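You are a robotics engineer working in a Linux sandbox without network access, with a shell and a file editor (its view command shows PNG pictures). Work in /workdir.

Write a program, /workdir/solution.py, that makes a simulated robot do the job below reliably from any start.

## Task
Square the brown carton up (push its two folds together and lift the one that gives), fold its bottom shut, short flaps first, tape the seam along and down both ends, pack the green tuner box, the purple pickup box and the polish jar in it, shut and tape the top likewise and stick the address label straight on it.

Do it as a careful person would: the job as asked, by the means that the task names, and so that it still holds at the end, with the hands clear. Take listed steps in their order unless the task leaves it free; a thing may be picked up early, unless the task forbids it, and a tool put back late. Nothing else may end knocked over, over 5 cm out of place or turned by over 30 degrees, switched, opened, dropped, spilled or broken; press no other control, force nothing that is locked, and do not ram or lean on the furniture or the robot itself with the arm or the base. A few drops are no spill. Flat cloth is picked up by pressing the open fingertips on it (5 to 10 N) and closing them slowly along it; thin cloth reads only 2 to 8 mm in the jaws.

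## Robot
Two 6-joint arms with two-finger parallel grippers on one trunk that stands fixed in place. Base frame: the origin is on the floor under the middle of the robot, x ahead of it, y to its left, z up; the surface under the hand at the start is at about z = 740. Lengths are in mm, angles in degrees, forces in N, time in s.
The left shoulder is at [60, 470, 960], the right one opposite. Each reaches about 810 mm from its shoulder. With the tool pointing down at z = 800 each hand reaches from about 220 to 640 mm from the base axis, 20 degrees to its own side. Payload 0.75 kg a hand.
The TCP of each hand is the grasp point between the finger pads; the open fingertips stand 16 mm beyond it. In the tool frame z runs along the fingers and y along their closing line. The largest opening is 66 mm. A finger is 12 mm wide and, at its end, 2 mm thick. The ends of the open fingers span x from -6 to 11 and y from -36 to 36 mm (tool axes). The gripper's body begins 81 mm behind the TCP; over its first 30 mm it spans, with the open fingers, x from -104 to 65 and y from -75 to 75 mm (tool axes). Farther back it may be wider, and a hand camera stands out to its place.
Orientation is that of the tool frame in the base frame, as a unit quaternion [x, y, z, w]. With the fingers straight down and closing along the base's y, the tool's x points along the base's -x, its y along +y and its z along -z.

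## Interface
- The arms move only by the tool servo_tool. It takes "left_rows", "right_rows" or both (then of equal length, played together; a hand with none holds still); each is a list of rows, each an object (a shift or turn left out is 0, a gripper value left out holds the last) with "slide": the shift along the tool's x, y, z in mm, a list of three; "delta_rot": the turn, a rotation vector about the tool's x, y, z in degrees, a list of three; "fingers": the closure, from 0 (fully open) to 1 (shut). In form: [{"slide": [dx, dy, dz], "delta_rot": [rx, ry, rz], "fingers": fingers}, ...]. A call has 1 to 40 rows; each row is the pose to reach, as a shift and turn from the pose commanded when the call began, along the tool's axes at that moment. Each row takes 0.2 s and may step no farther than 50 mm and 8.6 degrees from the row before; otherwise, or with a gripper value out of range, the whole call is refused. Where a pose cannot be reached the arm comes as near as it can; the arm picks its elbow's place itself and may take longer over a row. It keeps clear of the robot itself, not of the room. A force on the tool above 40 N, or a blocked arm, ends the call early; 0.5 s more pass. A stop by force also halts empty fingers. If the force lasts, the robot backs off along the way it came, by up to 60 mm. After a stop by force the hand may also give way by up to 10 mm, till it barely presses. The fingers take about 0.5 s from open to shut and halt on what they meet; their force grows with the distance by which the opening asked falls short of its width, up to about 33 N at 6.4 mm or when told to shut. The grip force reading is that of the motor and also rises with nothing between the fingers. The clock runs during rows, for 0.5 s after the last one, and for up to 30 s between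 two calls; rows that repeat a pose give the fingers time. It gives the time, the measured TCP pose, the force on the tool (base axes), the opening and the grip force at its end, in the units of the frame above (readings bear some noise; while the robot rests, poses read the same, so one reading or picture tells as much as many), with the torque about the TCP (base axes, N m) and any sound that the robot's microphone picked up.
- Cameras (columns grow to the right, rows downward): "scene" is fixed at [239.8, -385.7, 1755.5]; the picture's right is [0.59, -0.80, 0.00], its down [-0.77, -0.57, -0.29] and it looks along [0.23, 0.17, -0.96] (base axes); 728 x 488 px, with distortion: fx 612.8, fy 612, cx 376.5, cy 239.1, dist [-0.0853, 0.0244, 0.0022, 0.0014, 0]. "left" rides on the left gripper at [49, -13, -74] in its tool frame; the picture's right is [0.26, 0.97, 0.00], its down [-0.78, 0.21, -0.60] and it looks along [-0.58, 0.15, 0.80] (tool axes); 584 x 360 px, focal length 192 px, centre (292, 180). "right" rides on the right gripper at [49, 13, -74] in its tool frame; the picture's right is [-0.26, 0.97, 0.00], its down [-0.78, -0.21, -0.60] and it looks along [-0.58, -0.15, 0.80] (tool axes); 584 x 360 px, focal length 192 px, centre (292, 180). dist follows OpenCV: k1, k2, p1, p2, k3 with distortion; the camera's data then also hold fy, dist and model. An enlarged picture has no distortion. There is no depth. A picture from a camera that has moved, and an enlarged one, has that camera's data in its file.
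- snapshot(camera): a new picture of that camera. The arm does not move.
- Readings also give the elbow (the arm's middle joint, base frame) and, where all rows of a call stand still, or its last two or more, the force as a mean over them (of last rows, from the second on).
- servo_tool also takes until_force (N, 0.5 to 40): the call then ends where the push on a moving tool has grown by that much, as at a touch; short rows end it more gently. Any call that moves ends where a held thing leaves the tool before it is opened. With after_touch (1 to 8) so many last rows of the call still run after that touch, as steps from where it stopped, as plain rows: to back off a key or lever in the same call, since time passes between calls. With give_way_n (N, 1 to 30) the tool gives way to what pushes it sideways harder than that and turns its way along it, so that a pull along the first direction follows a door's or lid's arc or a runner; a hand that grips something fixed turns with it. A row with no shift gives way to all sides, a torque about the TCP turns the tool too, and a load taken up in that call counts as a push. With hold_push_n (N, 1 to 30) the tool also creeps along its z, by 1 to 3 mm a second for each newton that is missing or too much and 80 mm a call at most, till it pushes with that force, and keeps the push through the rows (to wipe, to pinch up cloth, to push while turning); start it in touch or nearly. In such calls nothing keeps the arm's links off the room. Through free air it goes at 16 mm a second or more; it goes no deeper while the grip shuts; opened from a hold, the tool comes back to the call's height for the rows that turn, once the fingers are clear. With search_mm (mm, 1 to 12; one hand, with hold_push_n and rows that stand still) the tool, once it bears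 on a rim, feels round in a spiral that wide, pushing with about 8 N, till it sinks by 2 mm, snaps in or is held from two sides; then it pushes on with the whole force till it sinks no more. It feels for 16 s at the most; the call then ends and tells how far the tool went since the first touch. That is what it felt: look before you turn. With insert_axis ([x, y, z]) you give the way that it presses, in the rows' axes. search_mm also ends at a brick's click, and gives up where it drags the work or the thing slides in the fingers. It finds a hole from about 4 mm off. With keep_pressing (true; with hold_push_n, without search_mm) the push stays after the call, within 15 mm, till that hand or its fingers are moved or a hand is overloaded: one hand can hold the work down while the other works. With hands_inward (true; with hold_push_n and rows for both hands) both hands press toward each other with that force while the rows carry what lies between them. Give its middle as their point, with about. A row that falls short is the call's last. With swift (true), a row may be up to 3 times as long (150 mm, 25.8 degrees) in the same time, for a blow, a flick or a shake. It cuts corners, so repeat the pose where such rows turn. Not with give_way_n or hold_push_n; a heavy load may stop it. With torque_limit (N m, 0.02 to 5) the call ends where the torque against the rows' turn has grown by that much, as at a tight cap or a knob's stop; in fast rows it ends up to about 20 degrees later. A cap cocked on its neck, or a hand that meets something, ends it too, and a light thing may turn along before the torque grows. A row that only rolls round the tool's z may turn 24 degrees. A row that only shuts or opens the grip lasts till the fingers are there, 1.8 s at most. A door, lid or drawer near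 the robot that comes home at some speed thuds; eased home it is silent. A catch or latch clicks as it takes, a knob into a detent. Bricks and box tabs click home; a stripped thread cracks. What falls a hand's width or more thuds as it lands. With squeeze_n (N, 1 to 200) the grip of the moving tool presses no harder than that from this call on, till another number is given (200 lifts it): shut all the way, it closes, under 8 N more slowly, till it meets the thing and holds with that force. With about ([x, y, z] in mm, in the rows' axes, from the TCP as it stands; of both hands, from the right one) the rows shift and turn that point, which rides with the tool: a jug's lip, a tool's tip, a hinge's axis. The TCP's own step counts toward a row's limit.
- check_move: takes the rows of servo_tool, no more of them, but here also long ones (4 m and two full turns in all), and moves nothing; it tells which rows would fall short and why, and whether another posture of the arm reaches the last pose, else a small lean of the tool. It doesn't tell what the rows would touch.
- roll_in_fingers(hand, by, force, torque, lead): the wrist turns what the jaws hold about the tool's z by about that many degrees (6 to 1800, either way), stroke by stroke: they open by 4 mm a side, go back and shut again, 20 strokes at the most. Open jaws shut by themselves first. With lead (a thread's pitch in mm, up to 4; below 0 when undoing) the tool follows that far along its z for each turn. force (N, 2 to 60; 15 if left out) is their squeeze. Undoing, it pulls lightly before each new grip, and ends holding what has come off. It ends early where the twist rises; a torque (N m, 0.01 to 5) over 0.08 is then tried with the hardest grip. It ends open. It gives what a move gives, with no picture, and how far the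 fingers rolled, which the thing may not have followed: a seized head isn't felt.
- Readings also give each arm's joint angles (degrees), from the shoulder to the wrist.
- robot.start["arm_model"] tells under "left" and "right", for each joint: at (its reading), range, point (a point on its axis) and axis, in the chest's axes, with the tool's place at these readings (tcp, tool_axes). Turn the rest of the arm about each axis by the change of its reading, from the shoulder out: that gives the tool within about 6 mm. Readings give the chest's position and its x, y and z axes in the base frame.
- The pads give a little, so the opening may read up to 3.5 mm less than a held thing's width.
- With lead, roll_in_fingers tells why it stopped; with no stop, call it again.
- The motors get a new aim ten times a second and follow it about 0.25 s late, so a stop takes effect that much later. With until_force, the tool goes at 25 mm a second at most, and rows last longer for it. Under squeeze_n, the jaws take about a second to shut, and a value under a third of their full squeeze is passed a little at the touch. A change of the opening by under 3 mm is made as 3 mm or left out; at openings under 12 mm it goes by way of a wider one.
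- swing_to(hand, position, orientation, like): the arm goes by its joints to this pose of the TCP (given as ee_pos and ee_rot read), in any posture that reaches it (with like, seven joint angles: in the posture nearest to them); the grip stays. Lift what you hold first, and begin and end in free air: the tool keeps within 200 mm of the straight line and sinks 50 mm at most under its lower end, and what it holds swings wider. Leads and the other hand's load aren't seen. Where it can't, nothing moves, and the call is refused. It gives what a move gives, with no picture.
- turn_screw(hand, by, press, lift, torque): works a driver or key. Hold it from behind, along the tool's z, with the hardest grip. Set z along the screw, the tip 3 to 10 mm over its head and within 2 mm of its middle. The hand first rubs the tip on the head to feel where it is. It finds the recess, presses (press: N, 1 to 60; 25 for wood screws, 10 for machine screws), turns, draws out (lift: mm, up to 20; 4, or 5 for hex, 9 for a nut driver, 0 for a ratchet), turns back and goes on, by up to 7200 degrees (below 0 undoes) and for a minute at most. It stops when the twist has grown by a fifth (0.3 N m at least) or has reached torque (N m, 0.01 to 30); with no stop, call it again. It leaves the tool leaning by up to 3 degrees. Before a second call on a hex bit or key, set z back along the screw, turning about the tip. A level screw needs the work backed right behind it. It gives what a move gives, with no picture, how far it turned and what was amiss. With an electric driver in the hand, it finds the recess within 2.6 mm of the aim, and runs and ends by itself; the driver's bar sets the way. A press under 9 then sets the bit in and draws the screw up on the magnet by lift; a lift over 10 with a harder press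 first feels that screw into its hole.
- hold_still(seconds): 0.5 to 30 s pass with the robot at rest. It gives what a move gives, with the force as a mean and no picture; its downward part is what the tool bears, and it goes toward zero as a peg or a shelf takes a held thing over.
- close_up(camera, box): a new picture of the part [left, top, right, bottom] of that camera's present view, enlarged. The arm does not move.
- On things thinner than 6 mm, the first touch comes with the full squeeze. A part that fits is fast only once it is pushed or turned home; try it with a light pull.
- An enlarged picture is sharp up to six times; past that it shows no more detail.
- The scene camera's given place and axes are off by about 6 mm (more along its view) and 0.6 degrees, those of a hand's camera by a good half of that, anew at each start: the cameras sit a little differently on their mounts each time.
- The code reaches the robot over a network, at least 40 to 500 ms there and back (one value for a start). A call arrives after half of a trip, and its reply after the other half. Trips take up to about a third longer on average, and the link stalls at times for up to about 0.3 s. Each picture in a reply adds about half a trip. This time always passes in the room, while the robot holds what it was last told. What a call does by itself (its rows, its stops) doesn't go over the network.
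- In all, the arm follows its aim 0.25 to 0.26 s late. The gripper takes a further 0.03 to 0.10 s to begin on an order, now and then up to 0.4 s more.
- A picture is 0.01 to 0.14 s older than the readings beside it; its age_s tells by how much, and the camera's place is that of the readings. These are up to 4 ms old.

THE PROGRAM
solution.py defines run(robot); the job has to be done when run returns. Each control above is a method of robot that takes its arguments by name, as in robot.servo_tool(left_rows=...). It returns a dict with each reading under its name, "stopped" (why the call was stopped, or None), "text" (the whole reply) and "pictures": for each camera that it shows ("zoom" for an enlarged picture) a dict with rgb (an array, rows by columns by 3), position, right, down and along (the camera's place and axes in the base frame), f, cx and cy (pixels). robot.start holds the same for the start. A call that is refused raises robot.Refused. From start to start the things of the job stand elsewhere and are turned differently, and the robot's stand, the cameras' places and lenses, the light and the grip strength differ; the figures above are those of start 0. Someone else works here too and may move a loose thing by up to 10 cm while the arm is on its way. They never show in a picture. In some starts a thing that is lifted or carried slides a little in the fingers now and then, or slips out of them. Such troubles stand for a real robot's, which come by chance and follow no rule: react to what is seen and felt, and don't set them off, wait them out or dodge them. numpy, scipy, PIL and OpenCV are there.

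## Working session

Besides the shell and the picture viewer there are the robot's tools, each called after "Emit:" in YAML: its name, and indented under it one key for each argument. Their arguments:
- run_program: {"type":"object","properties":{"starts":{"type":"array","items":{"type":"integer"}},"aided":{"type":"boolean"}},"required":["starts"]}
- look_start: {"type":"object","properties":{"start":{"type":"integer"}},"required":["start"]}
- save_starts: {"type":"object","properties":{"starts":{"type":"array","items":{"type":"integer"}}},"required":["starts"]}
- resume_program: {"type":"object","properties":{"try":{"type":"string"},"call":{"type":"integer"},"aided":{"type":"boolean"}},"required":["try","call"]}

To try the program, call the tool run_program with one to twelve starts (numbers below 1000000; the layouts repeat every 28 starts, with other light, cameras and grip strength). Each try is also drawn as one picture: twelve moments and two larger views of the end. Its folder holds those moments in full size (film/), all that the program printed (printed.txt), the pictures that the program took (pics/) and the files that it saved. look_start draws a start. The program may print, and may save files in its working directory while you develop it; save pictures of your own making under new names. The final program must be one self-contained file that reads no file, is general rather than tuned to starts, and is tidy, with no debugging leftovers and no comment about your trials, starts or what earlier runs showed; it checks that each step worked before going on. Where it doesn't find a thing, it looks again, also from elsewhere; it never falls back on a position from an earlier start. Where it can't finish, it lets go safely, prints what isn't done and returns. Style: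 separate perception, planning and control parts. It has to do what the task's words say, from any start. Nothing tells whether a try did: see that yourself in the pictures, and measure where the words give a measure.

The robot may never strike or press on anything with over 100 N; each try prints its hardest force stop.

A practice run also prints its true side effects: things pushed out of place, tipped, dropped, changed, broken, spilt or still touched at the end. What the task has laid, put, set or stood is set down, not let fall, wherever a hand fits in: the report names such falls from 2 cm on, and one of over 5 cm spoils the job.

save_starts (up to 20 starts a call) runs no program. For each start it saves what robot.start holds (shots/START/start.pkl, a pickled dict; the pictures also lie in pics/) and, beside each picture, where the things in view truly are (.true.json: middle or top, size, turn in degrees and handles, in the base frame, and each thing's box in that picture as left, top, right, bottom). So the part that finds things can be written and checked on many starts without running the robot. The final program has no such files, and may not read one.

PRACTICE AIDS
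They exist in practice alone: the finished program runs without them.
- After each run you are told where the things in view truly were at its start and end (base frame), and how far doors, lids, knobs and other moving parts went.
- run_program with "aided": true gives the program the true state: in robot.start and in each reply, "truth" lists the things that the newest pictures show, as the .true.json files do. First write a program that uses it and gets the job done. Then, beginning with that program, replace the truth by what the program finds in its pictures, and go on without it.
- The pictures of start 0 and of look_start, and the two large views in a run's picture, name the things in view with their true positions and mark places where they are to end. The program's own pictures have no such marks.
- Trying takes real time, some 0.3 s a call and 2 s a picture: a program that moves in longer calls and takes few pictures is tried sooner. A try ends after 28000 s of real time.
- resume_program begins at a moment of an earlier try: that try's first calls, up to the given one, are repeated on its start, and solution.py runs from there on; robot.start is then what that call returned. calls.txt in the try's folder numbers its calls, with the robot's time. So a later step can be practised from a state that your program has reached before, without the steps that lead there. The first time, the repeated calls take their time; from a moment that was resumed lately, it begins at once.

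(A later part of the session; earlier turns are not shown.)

```bash
cd /workdir; sed -n 1,460p dev/job.py
```

```text
OVERVIEWS = {'left': [((440, 150), -30, 65, 480), ((430, -230), -75, 48, 600), ((430, -230), -50, 45, 520, -50),
                      ((430, -230), -100, 42, 570, 40), ((430, -230), -75, 45, 520, 150), ((430, -120), -50, 65, 480, -110)],
             'right': [((430, -230), 20, 60, 520), ((430, -230), 75, 45, 520), ((430, -230), -15, 48, 480, -20),
                       ((430, -230), 40, 75, 470, -60), ((430, -230), 50, 52, 470, 140), ((440, -560), -10, 65, 480)]}
REGIONS = {'flat carton': ((430, -140), (200, 220)), 'tape gun': ((480, -570), (220, 260)), 'label feeder': ((570, 110), (220, 230)),
           'leaflet': ((690, -170), (150, 220))}
TRIES = 5
SQUEEZE = 13.0
STORE = ((10, -82), (10, 0), (10, 82))


class Job:
    """The steps of the job, and what is known between them."""

    def __init__(self, robot):
        self.rig = Rig(robot)
        self.sight = Sight(self.rig)
        self.things = dict(things_of_the_job(), carton=Carton())
        self.fixed = [Block(pose((600, 0, 780)), (900, 2400, 100)), Block(pose((760, -150, 880)), (400, 700, 280))]
        self.held, self.taken, self.lost = dict.fromkeys(HANDS), dict.fromkeys(HANDS), None
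        self.busy, self.views, self.flaws, self.on_gun = [], [], [], GUN_GRASP

    @property
    def carton(self):
        return self.things['carton']

    def blocks(self, *without):
        return self.fixed + [b for name, t in self.things.items() if t.values is not None and name not in without for b in t.blocks]

    def travel(self, hand, T, fingers=None, then=(), without=()):
        """Takes a hand round the obstacles to a pose from which it can go on through the poses in then."""
        rig, other = self.rig, HANDS[hand == 'left']
        path = [T] + route(T, then, 60, 15)
        flip = int(min(ease(hand, path, 1), 12) > min(ease(hand, path, 0), 12) + 2)
        qs = postures(hand, T) or postures(hand, shifted(T, 60 * direction(bearing(hand, T[:3, 3]) + 180))) or [rig.arm[hand].want] * 2
        q, arm = nearest(hand, T, qs[flip]), rig.arm[hand]
        blocks = self.blocks(*without) + arm_blocks(other, rig.arm[other].q)
        for attempt in range(3):
            way = way_round(hand, arm.want, q, blocks, self.held[hand], attempt)
            stop = rig.drive({hand: way}, None if fingers is None else {hand: fingers}, push={hand: np.zeros(3)})['stopped']
            if not stop and not (arm.in_step and np.linalg.norm(arm.lag) < 14):
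                rig.swing(hand, q)
            if np.abs(arm.q - q).max() < 12:
                return
            arm.stay()
            if stop and 'left the tool' in stop:
                self.lost = arm.at[:3, 3]
            else:
                rig.move(hand, shifted(arm.goal, 40 * Z))
        raise Trouble('the %s arm does not get through' % hand)

    def holds(self, hand, width):
        return max(width - 6, 0.8) < self.rig.arm[hand].width < width + 4

    def carry(self, hand, thing, width, T, then):
        """Takes a held thing to a pose and tells whether it got there; else finds where it has fallen."""
        self.lost = self.rig.at(hand)[:3, 3]
        self.travel(hand, T, then=then, without=[thing.name])
        if self.holds(hand, width):
            return True
        self.release(hand, 0)
        thing.z = SHELF if PLATFORM.distance(vec(*self.lost[:2], SHELF)) < 1 else TABLE
        self.find_fallen(hand, thing, self.lost[:2])
        return False

    def look_at(self, hand, point, distance=330.0, turn=0.0):
        """A picture of a point, from as steeply above as the arm can."""
        blocks = self.blocks()
        options = [(looking(hand, point, bearing(hand, point) + turn + t, down, d), abs(down - 62) / 60 + abs(t) / 90 + (d - distance) / 400)
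                   for t in (0, -20, 20) for down in (75, 62, 50, 40) for d in distance + vec(0, 70, 150, 250)]
        T, _ = best(options, lambda o: o[1] + strain(hand, o[:1]) + shortfall(clearance(o[:1], blocks), 40, 30), 'look')
        self.travel(hand, T)
        return self.sight.view(hand)

    def look_for(self, hand, thing, middle, reach):
        """Looks for a thing from several sides."""
        views = []
        for turn, distance in ((0, 380), (35, 420), (-35, 420), (0, 520)):
            views += [self.look_at(hand, (*middle, thing.z), distance, turn)]
            if locate(views[-1:], thing, middle, reach) or locate(views + [self.sight.view('scene')], thing, middle, reach):
                return
        raise Trouble('the %s is not to be seen' % thing.name)

    def find_fallen(self, hand, thing, middle):
        self.look_for(hand, thing, middle, 160)
        if thing.name in BOXES:
            locate_fallen([self.look_at(hand, (*thing.values[:2], thing.z), 330, turn) for turn in (-35, 35)], thing)
            outward = bearing(hand, thing.values)
            thing.values[2] = outward + wrapped(thing.values[2] - outward, 180)

    def see(self, hand, thing):
        """Finds a thing anew; tells whether that could be done from where the hand is."""
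        if locate([self.sight.view(hand)], thing, thing.values[:2], 30):
            return True
        self.look_for(hand, thing, thing.values[:2], 160)
        return False

    def survey(self):
        """Finds the things, and with them how far the arms' readings are off."""
        views, carton = [], self.things['flat carton']
        for i in range(len(OVERVIEWS['left'])):
            for hand in HANDS:
                point, *way = OVERVIEWS[hand][i]
                self.travel(hand, looking(hand, (*point, TABLE), *way), fingers=float(i not in (0, 5)))
            views += [self.sight.view(camera) for camera in HANDS + ('scene',) * (i in (0, 5))]
        open_views = views[:2] + views[-3:-1]
        carton.values, _ = search(views, carton, *REGIONS[carton.name])
        if self.sight.calibrate([carton], views, open_views, (40, 30, 24, 16, 10, 6, 4)) < 0.6:
            raise Trouble('the flat carton is not to be seen')
        regions = {name: REGIONS.get(name, ((410, 130), (220, 260))) for name in ('tape gun', 'label feeder', *ITEMS)}
        found = [self.things[name] for name, region in regions.items() if locate(views, self.things[name], *region)]
        self.sight.calibrate([carton] + found, views, open_views, (6, 4, 3, 3))
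        for name, region in regions.items():
            if self.things[name].values is None:
                self.look_for('right' if name == 'tape gun' else 'left', self.things[name], *region)
        locate_leaflet(views, self.things['leaflet'], *REGIONS['leaflet'])
        self.fixed = []
        self.things['carton'], carton.values = lying(carton.frame, 2.0), None

    def pick(self, hand, thing, options):
        """Takes up a thing that is to be packed, by one of the options, which begin with a grasp and its cost; gives that option."""
        rig = self.rig
        for _ in range(2 * TRIES):
            blocks, before, turn = self.blocks(thing.name), thing.frame, thing.values[2]
            option = best([o for o in options if (before @ o[0])[2, 2] < -0.65], lambda o: pick_cost(hand, before @ o[0], blocks) + o[1],
                          'reach the ' + thing.name, 8)
            grasp = option[0]
            self.travel(hand, above(before @ grasp), 0, [before @ grasp])
            if not self.see(hand, thing):
                continue
            thing.values[2] = turn + wrapped(thing.values[2] - turn, 180) * (thing.name in BOXES)
            if gap(before, thing.frame)[0] > 20 or gap(before, thing.frame)[1] > 15:
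                continue
            T = thing.frame @ grasp
            if not rig.lower(hand, *(above(T, height) for height in (70, 45, 22, 0))):
                options = [o for o in options if gap(o[0], grasp)[1] > 12]
                rig.move(hand, above(T))
                continue
            rig.grip(hand, 1)
            length, width, height = thing.size
            if self.holds(hand, height):
                thing.lay((length, height, width))
            self.held[hand] = apply(inv(grasp), item_points(*thing.size))
            if self.lift(hand, thing.size[1], way_up(hand, T, self.held[hand], blocks)):
                thing.lay(thing.size)
                return option
            rig.move(hand, above(T))
            self.find_fallen(hand, thing, thing.values[:2])
        raise Trouble('the %s could not be taken up' % thing.name)

    def lift(self, hand, width, path):
        """Lifts the shut fingers; tells whether they hold a thing of this width. If not, they let go of what they have."""
        rig = self.rig
        self.taken[hand] = rig.goal(hand)
        if self.holds(hand, width) and not rig.move(hand, *path, mm=12)['stopped'] and self.holds(hand, width):
            return True
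        if rig.arm[hand].width > 3:
            rig.move(hand, self.taken[hand], mm=12)
        self.release(hand, 0)
        return False

    def release(self, hand, closure):
        arm = self.rig.arm[hand]
        arm.load, arm.point, self.held[hand], self.taken[hand] = [], vec(0, 0, 16), None, None
        self.rig.grip(hand, closure)
        arm.bias[:] = 0

    def put(self, hand, T, closure=0.0):
        """Sets the held thing down from above, lets go and lifts the hand."""
        rig, start = self.rig, self.rig.goal(hand)
        rig.trim(hand)
        for height, step in ((12, 20), (-2, 5)):
            if rig.arm[hand].width > 3:
                rig.move(hand, shifted(T, height * Z), mm=step)
        self.release(hand, closure)
        rig.move(hand, shifted(T, max(start[2, 3] - T[2, 3], 60) * Z), mm=15)

    def store(self, thing, spot):
        """Sets a thing on the robot's platform, where both hands reach it."""
        for _ in range(TRIES):
            grasp, _ = self.pick('left', thing, grasps_of(thing.name) + [(g, cost + 3) for g, cost in grasps_of(thing.name, (-45, 45))])
            upright = pose(grasp[:3, 3], jaws_level(grasp[:3, :3]))
            turns = [t - heading(grasp[:3, 1]) for t in (90, 270)]
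            turn = best(turns, lambda t: pick_cost('left', place(*spot, t, SHELF) @ upright, [POST]), 'reach the platform')
            T = place(*spot, turn, SHELF) @ upright
            if self.carry('left', thing, thing.size[1], shifted(T, 60 * Z), [T]):
                self.put('left', T)
                thing.values, thing.z = vec(*spot, turn), SHELF
                return
        raise Trouble('the %s keeps slipping' % thing.name)

    def clear_table(self):
        """Makes room for the carton: the things that are to be packed wait on the platform."""
        waiting = list(ITEMS)
        for spot in STORE:
            room = {name: min(pick_cost('left', self.things[name].frame @ g, self.blocks(name)) + cost for g, cost in grasps_of(name))
                    for name in waiting}
            waiting.sort(key=room.get)
            self.store(self.things[waiting.pop(0)], spot)

    def face(self, hand, azimuth, down, avoid=()):
        """Takes a hand to where its camera sees the carton, as nearly along this way as there is room."""
        middle, blocks = self.carton.frame[:3, 3], self.blocks() + list(avoid)
        options = [(looking(hand, middle, azimuth + a, down + b, 500 + c), abs(a) / 50 + abs(b) / 30 + abs(c) / 200)
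                   for a in (-30, -15, 0, 15, 30) for b in (-10, 0, 10) for c in (-120, -60, 0, 60, 120)]
        T, _ = best(options, lambda o: o[1] + strain(hand, o[:1]) + shortfall(clearance(o[:1], blocks), 60, 30), 'watch the carton')
        self.travel(hand, T)

    def watch(self, *hands):
        """Takes hands out of the way, to where they see the carton from their own side."""
        for hand in hands:
            self.face(hand, -80 * SIDE[hand], 42)

    def see_carton(self, flaps=3.0, others=()):
        """Finds the carton anew, and tells whether it is where it was thought to be; others are what else it may be like."""
        before, free = self.carton, [h for h in HANDS if h not in self.busy]
        for attempt in range(3):
            if attempt == 1:
                self.watch(*free)
            views = [self.look_at(h, before.frame[:3, 3], 450) if attempt == 2 and h in free else self.sight.view(h) for h in HANDS]
            views += [self.sight.view('scene')]
            carton, agreement = fit_carton(views, before, flaps)
            if agreement < 0.7:
                views = [view for view in views if view.camera not in self.busy]
                guess = max((search_carton(views, c, 144, 35) for c in (before, *others)), key=lambda c: shown_area(views, c))
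                carton, agreement = max((fit_carton(views, c, flaps) for c in (before, guess)), key=lambda pair: pair[1])
            if agreement > 0.55:
                self.things['carton'], self.views = carton, views
                shift, turn = gap(carton.frame, before.frame)
                return attempt == 0 and shift < 20 and turn < 10
        raise Trouble('the carton is not to be seen')

    def follow_carton(self, *hiding):
        """Sees how far the carton has given way to the hands, which stay on it."""
        views = [self.sight.view(camera) for camera in HANDS + ('scene',)]
        for view in views:
            view.hide(hiding)
        carton, agreement = fit_carton(views, self.carton, 8.0 if self.carton.values[4:].min() < 80 else 2.0)
        if agreement > 0.6:
            self.carton.values[:4] = carton.values[:4]

    def slide(self, F, grasps):
        """Presses on the carton with the hands that have a grasp, and slides it to a place; tells whether it is seen there."""
        rig, here, pressed = self.rig, self.carton.base, {}
        press = -(3 if self.carton.z == Carton.LYING else 8) * Z
        self.watch('left')
        for hand, grasp in grasps.items():
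            self.travel(hand, above(here @ grasp), float(hand == 'left'), [here @ grasp])
            if hand == 'right' and not self.see_carton():
                return False
            rig.move(hand, shifted(here @ grasp, 10 * Z), mm=20)
            rig.touch(hand, -Z, 24, 3)
            pressed[hand] = inv(here) @ rig.goal(hand)
            rig.move(hand, rig.goal(hand), push=press)
        shares = np.linspace(0, 1, max(len(line(here @ g, F @ g, 8, 2)) for g in pressed.values()) + 1)[1:]
        rig.play({h: [blend(here, F, t) @ g for t in shares] for h, g in pressed.items()})
        rig.play({h: [F @ g] for h, g in pressed.items()}, push={h: press + 2.5 * unit(((F - here) @ g)[:3, 3] + 1e-6) for h, g in pressed.items()})
        for hand, grasp in grasps.items():
            rig.move(hand, shifted(F @ grasp, 20 * Z), above(F @ grasp), push=0 * Z)
        self.carton.values[:3] = (*F[:2, 3], heading(F[:, 0]))
        self.watch(*grasps)
        return self.see_carton()

    def slide_flat(self):
        """Takes the flat carton to where there is room to open it; with both hands if it does not turn with one."""
        for attempt in range(TRIES):
            here, blocks = self.carton.base, self.blocks('carton')
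            F = plan_flat(here, blocks, 0.3 + attempt ** 2 / 2)
            if F is here:
                return
            both = attempt and gap(here, F)[1] > 8 and plan_swivelling(here, F, blocks)
            if self.slide(F, both or plan_sliding(here, F, (0, -WIDTH / 2, 10))):
                return

    def slide_back(self):
        """Takes the shut carton back to where both hands can work on it, if it has strayed."""
        for _ in range(3):
            here, F = self.carton.base, place(*plan_work(self.carton.z, self.blocks('carton'), self.carton.values[:2]))
            shift, turn = gap(here, F)
            if shift < 28 and turn < 12:
                return
            self.slide(F, plan_sliding(here, F, (0, 0, self.carton.seam[2, 3] + SURFACE - TABLE)))

    def lift_fold(self, force):
        """Pushes the lying carton's folds together, lifts the right one, and bends the corners past square so that they stay."""
        rig, corner = self.rig, self.carton.values[3]
        corner = corner if corner > 7 else 2.0
        ways = squarings(self.carton.base, self.blocks('carton'))
        way, slide = best(ways, ways.get, 'square the carton', 12)
        stop = stop_pose(self.carton.base, *way)
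        self.travel('left', shifted(stop, 60 * Z), 1, [stop])
        self.travel('right', notch_pose(self.carton.base, corner, -24, 70), 0)
        if not self.see_carton():
            return
        F, rise = self.carton.base, 0.0
        rig.both(shifted(stop_pose(F, *way), 12 * Z), notch_pose(F, corner, -24, 6), mm=15)
        if not rig.touch('left', -Z, 30, 6):
            raise Trouble('the left hand does not find the table')
        if corner < 7:
            rig.touch('right', -Z, 30, 2.5, 2)
            rise = np.clip(rig.at('right')[2, 3] - notch_pose(F, corner)[2, 3] + 7.5, -6, 6)
        rig.move('right', notch_pose(F, corner, -24, rise))
        rig.move('right', notch_pose(F, corner, -14, rise), mm=6)
        rise += np.clip(rig.arm['right'].lag[2], -6, 0)
        rig.move('right', notch_pose(F, corner, -8, rise), mm=6)
        if rig.touch('right', F[:3, 1], 56, 4):
            F = F @ pose((0, (rig.at('right') - notch_pose(F, corner))[:3, 3] @ F[:3, 1], 0))

            def lift(*angles):
                return [notch_pose(F, a, np.interp(a, (4, 8, 11, 20, 90), (8, 17, 17, 8, 4)), rise + np.interp(a, (60, 90), (0, -3)))
                        for a in np.arange(*angles)]

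            squeeze = np.outer(np.interp(np.arange(30), (0, 5, 12, 29), (0, force, force, 0)), F[:3, 1])
            rig.play({'right': lift(corner + 1, corner + 30.5, 1.0), 'left': [rig.goal('left')]}, push={'right': squeeze, 'left': -squeeze})
            if rig.arm['right'].lag @ F[:3, 1] > 13.5 and corner < 7:
                rig.play({'right': lift(corner + 30, corner, -2.0)})
            elif not rig.play({'right': lift(min(corner + 32, 90), 91, 2.0)})['stopped']:
                self.bend_corners(F, slide, rise - 3)
        rig.move('right', shifted(rig.goal('right'), 70 * Z - 20 * F[:3, 1]), mm=15)
        rig.move('left', shifted(rig.goal('left'), 30 * Z + 10 * F[:3, 1]))

    def bend_corners(self, F, slide, rise):
        """Goes on from the lifted fold, past square and back."""
        rig = self.rig
        rig.move('left', shifted(rig.at('left'), 3 * Z))
        if slide:
            rig.both(*(shifted(rig.goal(h), -slide * F[:3, 1]) for h in HANDS), mm=8)
            F = F @ pose((0, -slide, 0))
        rig.play({'right': [notch_pose(F, a, 4, rise) for a in (91, 92, 92)]}, push={'right': -8 * Z})
        rig.move('left', shifted(rig.goal('left'), 12 * F[:3, 1] + 20 * Z), mm=15)
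        self.things['carton'] = lying(F, 90.0)
        self.watch('left')
        rig.play({'right': [notch_pose(F, a, 4, rise) for a in np.linspace(93, OVERBENT, 16)]}, push={'right': 0 * Z})
        rig.play({'right': [notch_pose(F, a, 4, rise + 5) for a in np.linspace(OVERBENT, 84, 14)]})

    def square_up(self):
        for attempt in range(TRIES + 2):
            if self.carton.values[3] < 12:
                self.slide_flat()
            self.lift_fold(min(3 + 3 * attempt, 12))
            self.watch('right', 'left')
            self.see_carton(others=[lying(self.carton.base, a) for a in (2, 25, 50, 70, 90)])
            if self.carton.values[3] > 62:
                return
        raise Trouble('the carton would not open')

    def stand_up(self):
        """Takes the squared carton by a short flap and stands it up, its bottom on top."""
        rig = self.rig
        for _ in range(TRIES):
            if self.carton.values[3] < 60:
                self.square_up()
            hand, (spot, grasp) = 'right', plan_tipping(self.carton.base, self.blocks('carton'))
            W = place(*spot)
            path = tipping_path(self.carton.base, W, grasp)
            self.face('left', -80, 42, [b for T in path[::3] for b in arm_blocks(hand, posture(hand, T))])
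            self.travel(hand, shifted(path[0], 90 * Z), 0.3, path)
            if not self.see_carton():
                continue
            F, corner = self.carton.base, self.carton.values[3]
            lean = -(grasp[1] + 88.5) / np.tan(np.radians(corner)) * F[:3, 1]
            rig.move(hand, *(shifted(tipping_pose(F, W, 0, grasp, back), lean) for back in (60, 0)), mm=12)
            rig.grip(hand, 1)
            if self.holds(hand, CARD):
                rig.move(hand, tipping_pose(F, W, 0, grasp), mm=6)
                rig.play({hand: [tipping_pose(F, W, a, grasp) for a in np.arange(2.5, 91, 2.5)]})
                self.things['carton'] = Carton((*spot[:2], spot[2] + 6, 82, 0, 0, 0, 0), Carton.BOTTOM_UP)
            rig.grip(hand, 0.3)
            rig.move(hand, *(path[:1] if self.carton.z == Carton.LYING else path[-2:]), mm=12)
            self.watch(hand)
            skewed = [Carton((*spot[:2], spot[2] + 90 - a, a, 0, 0, 0, 0), Carton.BOTTOM_UP) for a in (54, 68)]
            self.see_carton(others=skewed + [lying(blend(F, W, k), 80) for k in (0, 1)])
            if self.carton.z == Carton.BOTTOM_UP:
                return
        raise Trouble('the carton could not be stood up')

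    def take_flap(self, hand, side, plan, start=FROM_ABOVE):
        """A hand comes from start and pinches an upright flap; plan gives the grasp and poses that are to follow. Gives the grasp."""
        rig = self.rig

        def on_it(away):
            H, angle = self.carton.hinge(side), self.carton.flap(side)
            return shifted(flap_pose(H, grasp, angle, angle), H[:3, :3] @ rot(X, -angle) @ (away * start))

        for _ in range(TRIES):
            grasp, then = plan()
            self.travel(hand, on_it(1), 0.3, then)
            if not self.see_carton():
                continue
            rig.move(hand, on_it(0.7), on_it(0), mm=12)
            rig.grip(hand, 1)
            if self.holds(hand, CARD):
                self.busy.append(hand)
                return grasp
            rig.grip(hand, 0.3)
            rig.move(hand, on_it(1))
        raise Trouble('the %s flap could not be taken' % side)

    def leave_flap(self, hand, way=FROM_ABOVE):
        self.rig.grip(hand, 0.3, push={hand: 0 * Z})
        self.rig.move(hand, shifted(self.rig.goal(hand), way))
        self.busy.remove(hand)

    def take_right(self, spot, blocks=()):
        """The right hand takes the right flap and slides the carton by it to a spot, where it can fold it; gives the grasp."""
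        there = standing(spot, self.carton.z)

        def moved():
            carton = Carton((*spot, *self.carton.values[3:]), self.carton.z)
            carton.values[:2] += 0.7 * (there.hinge('back') - carton.hinge('back'))[:2, 3]
            return carton

        def plan():
            grasp = best(SHORT_GRASPS, lambda g: short_fold_cost(there, g, self.blocks('carton') + list(blocks))
                         + strain('right', [flap_pose(c.hinge('right'), g, 0, 0, height=z) for c, z in ((self.carton, 135), (moved(), 62))]),
                         'fold the right flap', 8)
            return grasp, [flap_pose(c.hinge('right'), grasp, a, a) for c, a in ((moved(), 0), (there, 48))]

        self.watch('left')
        grasp = self.take_flap('right', 'right', plan)
        self.rig.move('right', *(flap_pose(c.hinge('right'), grasp, 0, 0) for c in (self.carton, moved())), mm=6, deg=2)
        self.things['carton'] = moved()
        return grasp

    def spread(self, hand, side, grasp):
        """Bends a pinched long flap outward."""
        self.turn_flap(hand, self.carton.hinge(side), grasp, spreading(self.carton.flap(side)))
        self.carton.values[4 + SIDES.index(side)] = 0

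    def open_flap(self, side):
        """Takes the lean out of a long flap."""
        hand, other = HANDS if side == 'back' else HANDS[::-1]
        self.watch(other)
        self.spread(hand, side, self.take_flap(hand, side, lambda: plan_spreading(hand, self.carton, side, self.blocks('carton'))))
        self.leave_flap(hand)

    def pull_square(self, there, grasp, right):
        """The left hand takes the back flap and, against the right one, pulls the corners square."""
        path = back_flap_path(there, grasp)
        self.take_flap('left', 'back', lambda: (grasp, path))
        pull = 3 * there.frame[:3, 0] * (there.z == Carton.BOTTOM_UP)
        self.rig.both(path[0], flap_pose(there.hinge('right'), right, 0, 0), mm=5, deg=2, push={'left': pull, 'right': -pull}, loose=True)
        self.carton.values[:4] = there.values[:4]

    def move_to_work(self):
        for _ in range(TRIES):
            spot = plan_work(self.carton.z, self.blocks('carton'), self.carton.values[:2])
            shift, turn = gap(self.carton.base, place(*spot))
            if shift < 10 and turn < 4:
                return
            self.take_right(spot)
            self.leave_flap('right')
            if self.see_carton():
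                return

    def turn_flap(self, hand, H, grasp, rows, **options):
        """Takes a hand on a flap through rows of flap angle, hand's turn, opening and height; with no opening it pinches."""
        return self.rig.play({hand: [flap_pose(H, grasp, *row) for row in rows]},
                             {hand: [1.0 if row[2] <= CARD else 1 - row[2] / 66 for row in rows]}, loose=True, **options)
```

```bash
cd /workdir; sed -n 1,222p dev/plan.py; cat dev/shape.py | sed -n 1,184p
```

```text
def grasps_of(name, tilts=(-30, -15, 0, 15, 30)):
    """Tool poses on a thing that is to be packed, in its frame, each with what speaks against it."""
    jar = name not in BOXES
    return [(pose((along, 0, 26 + 0.3 * abs(lean)), rz(turn) @ ry(tilt) @ rot(X, lean) @ aim(-Z, Y)), abs(tilt) / 200 + abs(lean) / 40 + abs(along) / 150)
            for turn in range(0, 360, 20 if jar else 180) for tilt in tilts
            for lean in ((-12, 0, 12) if jar else (-10, -5, 0, 5, 10)) for along in ((0,) if jar else (-28, 0, 28))]


def item_points(length, width, height):
    return lattice(np.linspace(-length / 2, length / 2, 5), (-width / 2, width / 2), (0, height))


def way_up(hand, T, held, blocks):
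    """Poses that lift a thing, first out from under whatever stands too near."""
    ways = [[shifted(T, (*side, z)) for z in (12, 85)] for side in [(0, 0)] + [25 * direction(a)[:2] for a in range(0, 360, 45)]]
    return max(ways, key=lambda way: min(min(b.distance(apply(way[0], held)).min() for b in blocks), 12) + min(ease(hand, way), 10))


def above(T, height=105.0):
    """The pose from which a hand comes down to a grasp."""
    return shifted(T, height * unit(Z - T[:3, 2]))


def pick_cost(hand, T, blocks):
    return strain(hand, [above(T), T]) + shortfall(clearance(line(above(T), T), blocks), 14, 3)


def jaws_level(R):
    """The nearest tool axes in which the jaws close on the level."""
    y = unit(R[:, 1] * (1, 1, 0))
    return aim(R[:, 2] - y * (y @ R[:, 2]), y)


def stop_pose(F, azimuth, flip):
    """The left hand's shut fingers on the table, as a stop for the flat carton's left fold."""
    way = direction(azimuth)
    return F @ pose((-30, 131, 1), aim(leaning(way, 42), -way) @ rz(flip)) @ pose((-5, 0, -16))


def notch_pose(F, corner, preload=0.0, rise=0.0):
    """The right hand, open, with its lower fingertip in the lying carton's right fold."""
    R = aim(leaning(Y, 25), Y)
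    tip = vec(-25, preload - LENGTH / 2, 2 + rise) + WIDTH * (rot(X, -corner) @ -Y)
    return F @ pose(tip - R @ vec(0, -33, 16), R)


def lying(F, corner):
    return Carton((*F[:2, 3], heading(F[:, 0]), corner, 0, 0, 0, 0))


def edge_points(solids):
    return np.vstack([np.linspace(s[i], s[j], 9) for s in solids for i, j in ((0, 3), (0, 4), (0, 2), (0, 1), (7, 6), (7, 5), (7, 3))])


def room_for(carton, blocks):
    points = edge_points(carton.solids)
    return min(b.distance(points).min() for b in blocks)


OVERBENT = 134.0


STOPS = [(azimuth, flip) for azimuth in (-105, -90, -75, -60) for flip in (180, 0)]


def stop_cost(F, way, blocks):
    T = stop_pose(F, *way)
    wall = Block(F @ pose((0, 100, 100)), (274, 42, 160))
    return pick_cost('left', T, blocks) + shortfall(wall.distance(apply(T, BODY)).min(), 10, 2) + abs(way[0] + 90) / 100


def overbend_cost(F, slide, blocks):
    moved = F @ pose((0, 11 - slide, 0))
    return (shortfall(room_for(lying(moved, OVERBENT + 3), blocks), 20, 6) + 0.3 * (slide > 0) + slide / 300
            + strain('right', [notch_pose(moved, a) for a in (90, 115, OVERBENT)]))


def squarings(F, blocks):
    """Ways to square the carton, with their costs: how the left hand stands, and how far both hands then slide it to the right."""
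    stops = {way: stop_cost(F, way, blocks) for way in STOPS}
    slides = {slide: overbend_cost(F, slide, blocks) for slide in (0, 25, 50, 75, 100)}
    return {(way, slide): a + b + strain('left', [stop_pose(F @ pose((0, -slide - 8, 0)), *way)])
            for way, a in stops.items() for slide, b in slides.items() if a + b < 20}


def plan_flat(here, blocks, bother):
    """The place to which the flat carton is best slid, so that the hands have room to square it; bother is the cost of sliding."""
    room = min(room_for(lying(here, 2), blocks), 20)

    def cost(F):
        on_the_way = min(room_for(lying(blend(here, F, t), 2), blocks) for t in (0.33, 0.67))
        total = (shortfall(on_the_way, room, room - 10) + shortfall(room_for(lying(F, 2), blocks), 30, 10)
                 + pick_cost('right', notch_pose(F, 2, -25), blocks) + shortfall(F[0, 3], 470, 400) + abs(heading(F[:, 0])) / 60)
        return total + (F is not here) * (bother + gap(here, F)[1] / 40) + (min(squarings(F, blocks).values(), default=20) if total < 8 else 20)

    return best([here] + [place(x, y, turn) for x in range(335, 480, 20) for y in range(-280, -30, 20) for turn in (-10, 0, 10, 20)],
                cost, 'find room for the carton', 12)


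def plan_sliding(here, F, point):
    """The right hand's open fingertips on a point of the carton, as that is slid from here to F."""
    grasps = [pose(np.add(point, 16 * Z), level(a, 90)) for a in range(0, 360, 30)]
    return {'right': best(grasps, lambda g: strain('right', [above(here @ g), here @ g, F @ g]), 'slide the carton')}


def plan_swivelling(here, F, blocks):
    """Both hands' fingertips on the flat carton, far apart; None where the left hand has no room for that."""
    def cost(grasp):
        path = [above(here @ grasp), here @ grasp, F @ grasp]
        return strain('left', path) + shortfall(clearance(path, blocks, 0), 25, 8)

    left = min((reaching(pose(), (x, 70, 10), (azimuth, down, roll)) for x in (0, -60) for azimuth in (-75, -50, -25) for down in (65, 50, 40)
                for roll in (0, 180)), key=cost)
    return dict(plan_sliding(here, F, (0, -180, 10)), left=left) if cost(left) < 3 else None


def tipped(F, W, angle):
    """The frame in the middle of the carton, turned as the lying one's base, while it is tipped up from F and taken to W."""
    share = min(1.0, angle / 60)
    share *= share * (3 - 2 * share)
    a, late = np.radians(angle), np.radians(max(angle, 60))
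    ahead = share * (88.5 * np.sin(late) - 136.5 * np.cos(late) - 88.5)
    height = 136.5 * np.sin(a) + 88.5 * np.cos(a) + 2 * np.sin(2 * a) + min(2, angle / 3)
    return blend(F, W, share) @ pose((ahead, 0, height), ry(angle))


def tipping_pose(F, W, angle, grasp, back=0.0, turn=0.0):
    """A hand on a short bottom flap; grasp gives its side, the offset along it, the fingers' slope and their roll."""
    side, offset, slope, roll = grasp
    return tipped(F, W, angle) @ pose((-108 - back, side * (LENGTH + CARD) / 2, offset), level(0, slope + turn, roll))


def tipping_path(F, W, grasp):
    return ([tipping_pose(F, W, 0, grasp, 60)] + [tipping_pose(F, W, a, grasp) for a in range(0, 91, 10)]
            + [tipping_pose(F, W, 90, grasp, 25, -10), tipping_pose(F, W, 90, grasp, 52, -20)])


def standing(spot, z=Carton.BOTTOM_UP):
    return Carton((*spot, 90, 0, 0, 0, 0), z)


def plan_tipping(F, blocks):
    """Where the right hand stands the carton up, and by which grasp."""
    def cost(option):
        spot, grasp = option
        path = tipping_path(F, place(*spot), grasp)
        return (shortfall(max(ease('right', path, 0), ease('right', path, 1)), 20, 3) + shortfall(clearance(path, blocks + [TOP], 46), 20, 5)
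                + shortfall(room[spot], 40, 20) + abs(spot[1] + 150) / 500 + abs(spot[2] - 45) / 200)

    room = {spot: room_for(standing(spot), blocks) for spot in ((390, -170, 40), (390, -230, 40), (390, -230, 20), (360, -230, 40), (350, -230, 20))}
    grasps = [(side, offset, slope, 0) for side in (1, -1) for offset in (-20, 15, 50) for slope in (5, 12, 20, 28)]
    return best([(spot, grasp) for spot in room for grasp in grasps], cost, 'stand the carton up', 8)


def fingertip_pose(P, R, toward):
    """The tool pose that has at P that edge of the fingertips which meets first when they move in a direction."""
    return pose(np.asarray(P, float) - R @ vec(5 + 6 * np.clip(4 * R[:, 0] @ toward, -1, 1), 0, 16), R)


def reaching(U, point, way, toward=-Z):
    """A hand with its fingertips at a point of the frame U; way gives the fingers' azimuth, their slope and their roll."""
    return U @ fingertip_pose(point, level(*way), toward)


def on_flap(H, angle, height, along=0.0):
    """A point on the outside of a flap that is folded in by this angle."""
    return apply(H @ pose(R=rot(X, -angle)), (along, -CARD / 2, height))


def flap_pose(H, grasp, angle, turn, opening=CARD, height=62.0):
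    """A hand astride a flap, the outer fingertip on it; grasp gives the place along the hinge, the lean along it and the roll."""
    along, lean, roll = grasp
    turned = H[:3, :3] @ rot(X, -turn)
    return fingertip_pose(on_flap(H, angle, height, along) + opening / 2 * turned[:, 1],
                          turned @ rot(Y, lean) @ aim(-Z, Y) @ rz(roll), -turned[:, 2])


def fold_stages(pinched, end):
    """Rows of flap angle, hand's turn, opening and height that go on from a pinch: the jaws open, and one finger pushes."""
    first = [(pinched + 2, pinched, 0, 62), (pinched + 4, pinched - 2, 15, 61), (pinched + 6, pinched - 5, 25, 60)]
    return first + [(a, np.interp(a, (pinched + 9, 88), (pinched - 9, 0)), np.interp(a - pinched, (9, 22), (35, 56)), 58)
                    for a in np.linspace(pinched + 9, end, 10)]


def flap_block(carton, side, angle=0.0, depth=80.0):
    """A long flap, with the room on its outer side to this depth."""
    return Block(carton.hinge(side) @ pose(R=rot(X, -angle)) @ pose((0, (CARD - depth) / 2, FLAP / 2)), (LENGTH - 3, depth, FLAP))


def short_fold_cost(carton, grasp, blocks):
    H = carton.hinge('right')
    path = [flap_pose(H, grasp, 0, 0, height=107)] + [flap_pose(H, grasp, a, a) for a in (0, 16, 32, 48)]
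    path += [flap_pose(H, grasp, *row) for row in fold_stages(48, SHORT_FOLD)[3::2]]
    return (strain('right', path) + shortfall(clearance(path[3:], [flap_block(carton, s) for s in ('front', 'back')], 56), 10, 3)
            + shortfall(clearance(path, blocks, 30), 30, 10) + abs(grasp[1]) / 60)


SHORT_FOLD = 104.0
SHORT_GRASPS = [(along, lean, roll) for along in (-20, -10, 0, 10, 20) for lean in (-15, 0, 15) for roll in (0, 180)]
BACK_GRASPS = [(90, lean, 180) for lean in (42, 45, 48)]
FRONT_GRASPS = [(-x, -lean, 0, 0) for x, lean in ((99, 34), (97, 38), (95, 42))]
FROM_ABOVE, FROM_NEAR, FROM_THE_END = vec(0, 0, 73), vec(0, 0, 56), vec(-50, 0, 12)
LEVERED, PINCH_FOLD = 24.0, 55.0

# From a pinch to pressing a long flap flat, in rows of the flap's angle, the hand's turn and the opening.
FLATTENING = [(56, 56, CARD), (61, 60, CARD), (62, 56, 8), (63, 49, 13), (64, 42, 18), (66, 34, 24), (68, 26, 30), (71, 18, 37),
              (75, 10, 43), (79, 3, 46)]
TILTING = [(83, -3, 48), (87, -9, 48), (91, -14, 48)]
SHUTTING = [(91, -14, 39), (91, -14, 30), (91, -13, 21), (91, -9, 12), (91, -4, 5), (91, 0, 0)]
STRADDLING = [(83, 0, 48), (87, 0, 48), (91, 0, 48)]
SURFACE = 5.75


def spreading(lean):
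    """Rows that bend a long flap outward till it keeps no lean: one of a degree or two bars the short flaps."""
    most = 12 + 0.8 * np.clip(lean - 2, 0, 15)
    return [(a, a, CARD, 62) for a in (0, -most / 2, -most, -most, -most / 2, -1)]


def body_block(carton):
    return Block(carton.seam @ pose((0, 0, SURFACE - 54)), (247, 177, 108))

def lattice(xs, ys, zs):
    return np.array(np.meshgrid(xs, ys, zs), float).reshape(3, -1).T


def cuboid(size, middle=(0, 0, 0)):
    return lattice(*[(-s / 2, s / 2) for s in size]) + middle


def cylinder(radius, low, high, n=20):
    a = np.linspace(0, 2 * np.pi, n, endpoint=False)
    return np.array([(radius * np.cos(t), radius * np.sin(t), z) for t in a for z in (low, high)])


def place(x, y, yaw, z=TABLE):
    return pose((x, y, z), rz(yaw))


def heading(v):
    return np.degrees(np.arctan2(v[1], v[0]))


def wrapped(angle, period=360.0):
    return (angle + period / 2) % period - period / 2


LENGTH, WIDTH, WALL, FLAP, CARD = 240.0, 170.0, 101.0, 85.5, 3.5
SIDES = ('left', 'front', 'right', 'back')


def wall_frames(corner):
    """Frames in the middle of the carton's walls (x along the wall, y inward, z toward the upper flaps) and their lengths.

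    The carton's own frame has x along the seam toward the left and y toward the front wall; corner is 90 when it is square.
    """
    c, s = WIDTH / 2 * np.cos(np.radians(corner)), WIDTH / 2 * np.sin(np.radians(corner))
    ends = np.array([(LENGTH / 2 - c, -s, 0), (LENGTH / 2 + c, s, 0), (c - LENGTH / 2, s, 0), (-LENGTH / 2 - c, -s, 0)])
    return [(pose((a + b) / 2, rz(heading(b - a))) @ pose((0, -CARD / 2, 0)), length)
            for a, b, length in zip(ends, np.roll(ends, -1, axis=0), (WIDTH, LENGTH) * 2)]


def hinge_height(length):
    return 51.0 if length == LENGTH else 47.0


def carton_solids(K, corner, upper, lower):
    """The twelve panels of the carton; upper and lower give the angles by which its flaps are folded in."""
    out = []
    for (F, length), up, down in zip(wall_frames(corner), upper, lower):
        h = hinge_height(length)
        out.append(apply(K @ F, cuboid((length, CARD, 2 * h))))
        for k, angle in ((1, up), (-1, down)):
            c, s = np.cos(np.radians(angle)), np.sin(np.radians(angle))
            panel = cuboid((length - 3, CARD, FLAP), (0, 0, FLAP / 2)) @ np.array([[1, 0, 0], [0, c, -s], [0, s, c]])
            out.append(apply(K @ F, (panel + (0, 0, h)) * (1, 1, k)))
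    return out


def lying_frame(x, y, yaw, corner):
    """The carton's frame when its front wall lies at this place on the table, the bottom flaps toward the robot."""
    c, s = WIDTH / 2 * np.cos(np.radians(corner)), WIDTH / 2 * np.sin(np.radians(corner))
    return place(x, y, yaw) @ pose((0, -c, CARD + s), np.column_stack([Y, -Z, -X]))


class Carton:
    """The carton: values are x, y, its turn, its corner's angle and the angles of the upper flaps; z tells how it stands."""

    name = 'carton'
    LYING, BOTTOM_UP, TOP_UP = TABLE, TABLE + 136.5, TABLE + 53.5

    def __init__(self, values=None, z=TABLE):
        self.values, self.z = None if values is None else np.array(values, float), z

    @property
    def base(self):
        return place(*self.values[:3])

    @property
    def frame(self):
        x, y, yaw, corner = self.values[:4]
        return lying_frame(x, y, yaw, corner) if self.z == self.LYING else place(x, y, yaw + 90, self.z)

    @property
    def seam(self):
        """The frame in the middle of the upper opening, at the height of the short flaps' hinges."""
        return self.frame @ pose((0, 0, hinge_height(WIDTH)))

    def flap(self, side):
        return self.values[4 + SIDES.index(side)]

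    def hinge(self, side):
        """The frame on an upper flap's hinge: x along it, y inward, z up."""
        F, length = wall_frames(self.values[3])[SIDES.index(side)]
        return self.frame @ F @ pose((0, 0, hinge_height(length)))

    @property
    def solids(self):
        return carton_solids(self.frame, self.values[3], self.values[4:], [90.0 * (self.z == self.TOP_UP)] * 4)

    def parts(self, values):
        return {'brown': Carton(values, self.z).solids}

    @property
    def blocks(self):
        P = apply(inv(self.base), np.vstack(self.solids))
        return [Block(self.base @ pose((P.min(0) + P.max(0)) / 2), np.ptp(P, axis=0))]


ITEMS = {'green tuner box': (115.0, 50.0, 34.0), 'purple pickup box': (90.0, 52.0, 38.0), 'polish jar': (52.0, 52.0, 42.0)}
BOXES = ('green tuner box', 'purple pickup box')
FEEDER, LABEL = (120.0, 118.0, 75.0), (46.0, 76.0, 0.4)
EASEL = pose(R=ry(30))
HANDLE = cuboid((129, 18, 29), (-125, -24, 0))
ROLL = cylinder(52.5, -23, 25, 24) + (0, 1.5, 0)
ROLLER = vec(105.0, -63.5, 0)
ON_ROLLER = cylinder(12, -23, 25, 12) + ROLLER
STRIP = np.array([(x, y, z) for x, y in ((47, 23), (46, 22), (95, -70), (94, -71)) for z in (-23, 25)], float)
GUN = np.vstack([cylinder(54, -29, 29, 8), lattice((94, 118), (-74, -38), (-29, 29)), lattice((-193, -130), (-33, -11), (-18, 18))])


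def finger_points(opening, side):
    return np.vstack([lattice((-3 - 0.25 * d, 11 + 0.24 * d), [side * (opening / 2 + w) for w in (0, 2 + 0.36 * d)], (16 - d,))
                      for d in (0, 20, 42, 65)])


BODY = np.vstack([lattice((-25, 25), (-75, -38, 0, 38, 75), (-72, -97)),
                  lattice((-104, -65), (-22, 22), (-81, -108, -135)),
                  lattice((45, 66), (-22, 22), (-66, -86)),
                  lattice((-32, 32), (-28, 28), (-120, -160, -200, -225))])
FOREARM = lattice((-30, 30), (-30, 30), (0, 75, 150, 225, 290))


def hand_points(opening=66.0):
    """Points on the outside of a hand, in the tool frame."""
    return np.vstack([finger_points(opening, -1), finger_points(opening, 1), BODY])


class Block:
    """An obstacle: a box given by the pose of its middle and its size."""

    def __init__(self, T, size):
        self.T, self.half = T, np.asarray(size, float) / 2

    def distance(self, points):
        d = np.abs((points - self.T[:3, 3]) @ self.T[:3, :3]) - self.half
        return np.linalg.norm(np.maximum(d, 0), axis=-1) + np.minimum(d.max(axis=-1), 0)

    @property
    def corners(self):
        return apply(self.T, cuboid(2 * self.half))


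def standing_block(T, size):
    return Block(T @ pose((0, 0, size[2] / 2)), size)


SHELF = 833.0
PLATFORM = Block(pose((-120, 0, SHELF - 200)), (600, 1180, 400))
POST = Block(pose((-250, 0, 1200)), (240, 240, 800))
TOP = Block(pose((600, 0, TABLE - 100)), (900, 2400, 200))


def column(hand):
    return Block(pose((60, 470 * SIDE[hand], 900)), (150, 150, 180))


def arm_blocks(hand, q):
    upper, fore, _, tool = links(hand, q)
    return [Block(upper @ pose((15, 0, 150)), (110, 80, 380)), Block(fore @ pose((0, 0, 150)), (70, 75, 340)),
            Block(tool @ pose((-19, 0, -105)), (172, 50, 75)), Block(tool @ pose((0, 0, -85)), (52, 152, 30)),
            Block(tool @ pose((0, 0, -28)), (44, 100, 88)), Block(tool @ pose((0, 0, -165)), (66, 60, 130))]


def direction(azimuth, down=0.0):
    return rz(azimuth) @ ry(down) @ X


def level(azimuth, down, roll=0.0):
    """Tool axes with the fingers pointing this way and the jaws level, the camera under them; then rolled."""
    return aim(direction(azimuth, down), direction(azimuth + 90)) @ rz(roll)


def leaning(way, angle):
    """The direction that leans from straight down toward a level direction by this angle."""
    return -Z * np.cos(np.radians(angle)) + unit(way) * np.sin(np.radians(angle))
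```

```bash
cd /workdir; cat dev/geo.py; head -c 1500 runs/099_start35/calls.txt; ls runs/099_start35 | head; cat final.py
```

```text
def clearance(path, blocks, opening=66.0):
    points = hand_points(opening)
    points = np.vstack([apply(T, points) for T in path])
    return min([999.0] + [float(b.distance(points).min()) for b in blocks])


def ease(hand, path, flip=0):
    """How far, in degrees, an arm stays from its limits, its own body and a straight wrist along a path; below 0: out of reach."""
    first = postures(hand, path[0])
    qs = follow(hand, path, first[flip]) if first else None
    if qs is None or min(margin(q) for q in qs) < 0.5:
        return -99.0
    points = np.vstack([apply(T, hand_points()) for T in path])
    own = np.hypot(points[:, 0] - 60, points[:, 1] - 470 * SIDE[hand]).min() - 95
    step = np.abs(np.diff(qs, axis=0)).max() if len(qs) > 1 else 0
    return min(min(margin(q) for q in qs), (qs[:, 2].min() - 18), 160 - qs[:, 2].max(), np.abs(qs[:, 4]).min() - 4,
               PLATFORM.distance(points).min() - 8, POST.distance(points).min(), own, 60 - step)


def way_round(hand, qa, qb, blocks, held=None, attempt=0):
    """Joint angles that take an arm from qa to qb clear of the obstacles."""
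    room = 25.0 + 15 * attempt
    points = hand_points() if held is None else np.vstack([hand_points(), held])
    blocks = blocks + [TOP, PLATFORM, POST, column(hand)]

    def free(q):
        _, fore, _, tool = links(hand, q)
        P = np.vstack([apply(tool, points), apply(fore, FOREARM)])
        return np.array([b.distance(P).min() for b in blocks]), tool[:3, 3]

    (ca, pa), (cb, pb) = free(qa), free(qb)

    def steps(a, b):
        n = int(np.ceil(np.max(np.abs(b - a) / (3, 3, 4, 6, 6, 6)))) + 1
        return np.linspace(a, b, n + 1)[1:]

    def passable(a, b):
        qs = steps(a, b)
        for q in qs[np.argsort(np.arange(len(qs)) % 4, kind='stable')]:
            c, p = free(q)
            need = np.minimum(room, np.minimum(ca + 0.15 * np.linalg.norm(p - pa), cb + 0.15 * np.linalg.norm(p - pb)) - 3)
            if (c < need).any():
                return False
        return True

    def length(qs):
        return np.linalg.norm(np.diff(qs, axis=0) * (1, 1, 1, 0.6, 0.6, 0.4), axis=1).sum()

    if passable(qa, qb):
        return list(steps(qa, qb))
    rng = np.random.default_rng(attempt)
    low, high = vec(-25, -45, 20, -150, 8, -172), vec(100, 68, 150, 150, 118, 172)
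    for spread in (0.5, 1.0, 1.6):
        near = [[q] + [v for v in (np.clip(q + spread * rng.normal((0, -14, 0, 0, -8, 0), (16, 14, 14, 14, 22, 14)), low, high)
                                   for _ in range(30)) if passable(q, v)] for q in (qa, qb)]
        for way in sorted(([qa, a, b, qb] for a in near[0] for b in near[1]), key=length)[:150]:
            if passable(way[1], way[2]):
                return [q for a, b in zip(way, way[1:]) if a is not b for q in steps(a, b)]
    raise Trouble('the %s arm finds no way round' % hand)


def looking(hand, target, azimuth, down, distance, roll=0.0):
    """The pose in which a hand's camera sees a target beyond the fingertips, along the given direction."""
    R = level(azimuth, down, roll) @ ry(9)
    return pose(np.asarray(target, float) - distance * direction(azimuth, down) - R @ vec(49, -13 * SIDE[hand], -74), R)


def bearing(hand, point):
    return heading(np.asarray(point)[:2] - (60, 470 * SIDE[hand]))


def shortfall(value, enough, least):
    """0 where a margin is enough, 1 where it is the least that will do, and steeply more below that."""
    return (max(enough - value, 0) / (enough - least)) ** 2


def strain(hand, path):
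    return shortfall(ease(hand, path), 20, 3)


def best(options, cost, what, limit=4.0):
    """The option of the least cost, which has to be under the limit."""
    value, option = min(((cost(o), o) for o in options), key=lambda pair: pair[0], default=(np.inf, None))
    if value > limit:
        raise Trouble('no way to %s' % what)
    return option
1 2.3 s servo_tool
2 3.2 s swing_to
3 7.3 s servo_tool
4 8.3 s swing_to
5 8.6 s snapshot
6 9.0 s snapshot
7 9.4 s snapshot
8 12.1 s servo_tool
9 18.2 s servo_tool
10 18.6 s snapshot
11 18.9 s snapshot
12 23.4 s servo_tool
13 32.0 s servo_tool
14 32.3 s snapshot
15 32.6 s snapshot
16 39.8 s servo_tool
17 45.6 s servo_tool
18 45.8 s snapshot
19 46.2 s snapshot
20 55.3 s servo_tool
21 57.3 s servo_tool
22 63.5 s servo_tool
23 63.7 s snapshot
24 64.1 s snapshot
25 67.4 s servo_tool
26 72.2 s servo_tool
27 72.4 s snapshot
28 72.8 s snapshot
29 73.2 s snapshot
30 76.5 s snapshot
31 82.0 s servo_tool
32 82.2 s snapshot
33 83.7 s servo_tool
34 85.0 s servo_tool
35 86.1 s servo_tool
36 87.3 s servo_tool
37 88.8 s servo_tool
38 91.2 s servo_tool
39 96.6 s servo_tool
40 98.0 s servo_tool
41 99.5 s servo_tool
42 100.8 s servo_tool
43 102.5 s servo_tool
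44 107.4 s servo_tool
45 107.7 s snapshot
46 109.2 s servo_tool
47 110.3 s servo_tool
48 111.5 s servo_tool
49 112.7 s servo_tool
50 114.4 s servo_tool
51 116.2 s servo_tool
52 117.9 s servo_tool
53 119.3 s servo_tool
54 119.7 s snapshot
55 123.6 s servo_tool
56 123.8 s snapshot
57 127.4 s servo_tool
58 127.6 s snapshot
59 129.1 s servo_tool
60 130.2 s servo_tool
61 131.4 s servo_tool
62 132.5 s servo_tool
63 134.1 s servo_tool
64 136.5 s servo_tool
65 141.6 s servo_tool
66 143.0 s servo_tool
67 144.4 s servo_tool
68 145.9 s servo_tool
69 147.7 s servo_tool
70 153.5 s servo_tool
71 153.8 s snapshot
72 155.3 s servo_tool
73 156.5 s servo_tocalls.txt
film
film.png
keep_tape.pkl
log.txt
moves.pkl
notes.txt
pics
printed.txt
solution.py
#!/usr/bin/env python3
"""final.py -> solution.py without the development part"""
src='\n\n'.join(open('/workdir/dev/'+a+'.py').read().rstrip('\n')+'\n' for a in 'base shape eye find geo plan job main'.split())
open('/workdir/solution.py','w').write(src)
compile(src,'solution.py','exec')
print(len(src.split('\n')),'lines')
```

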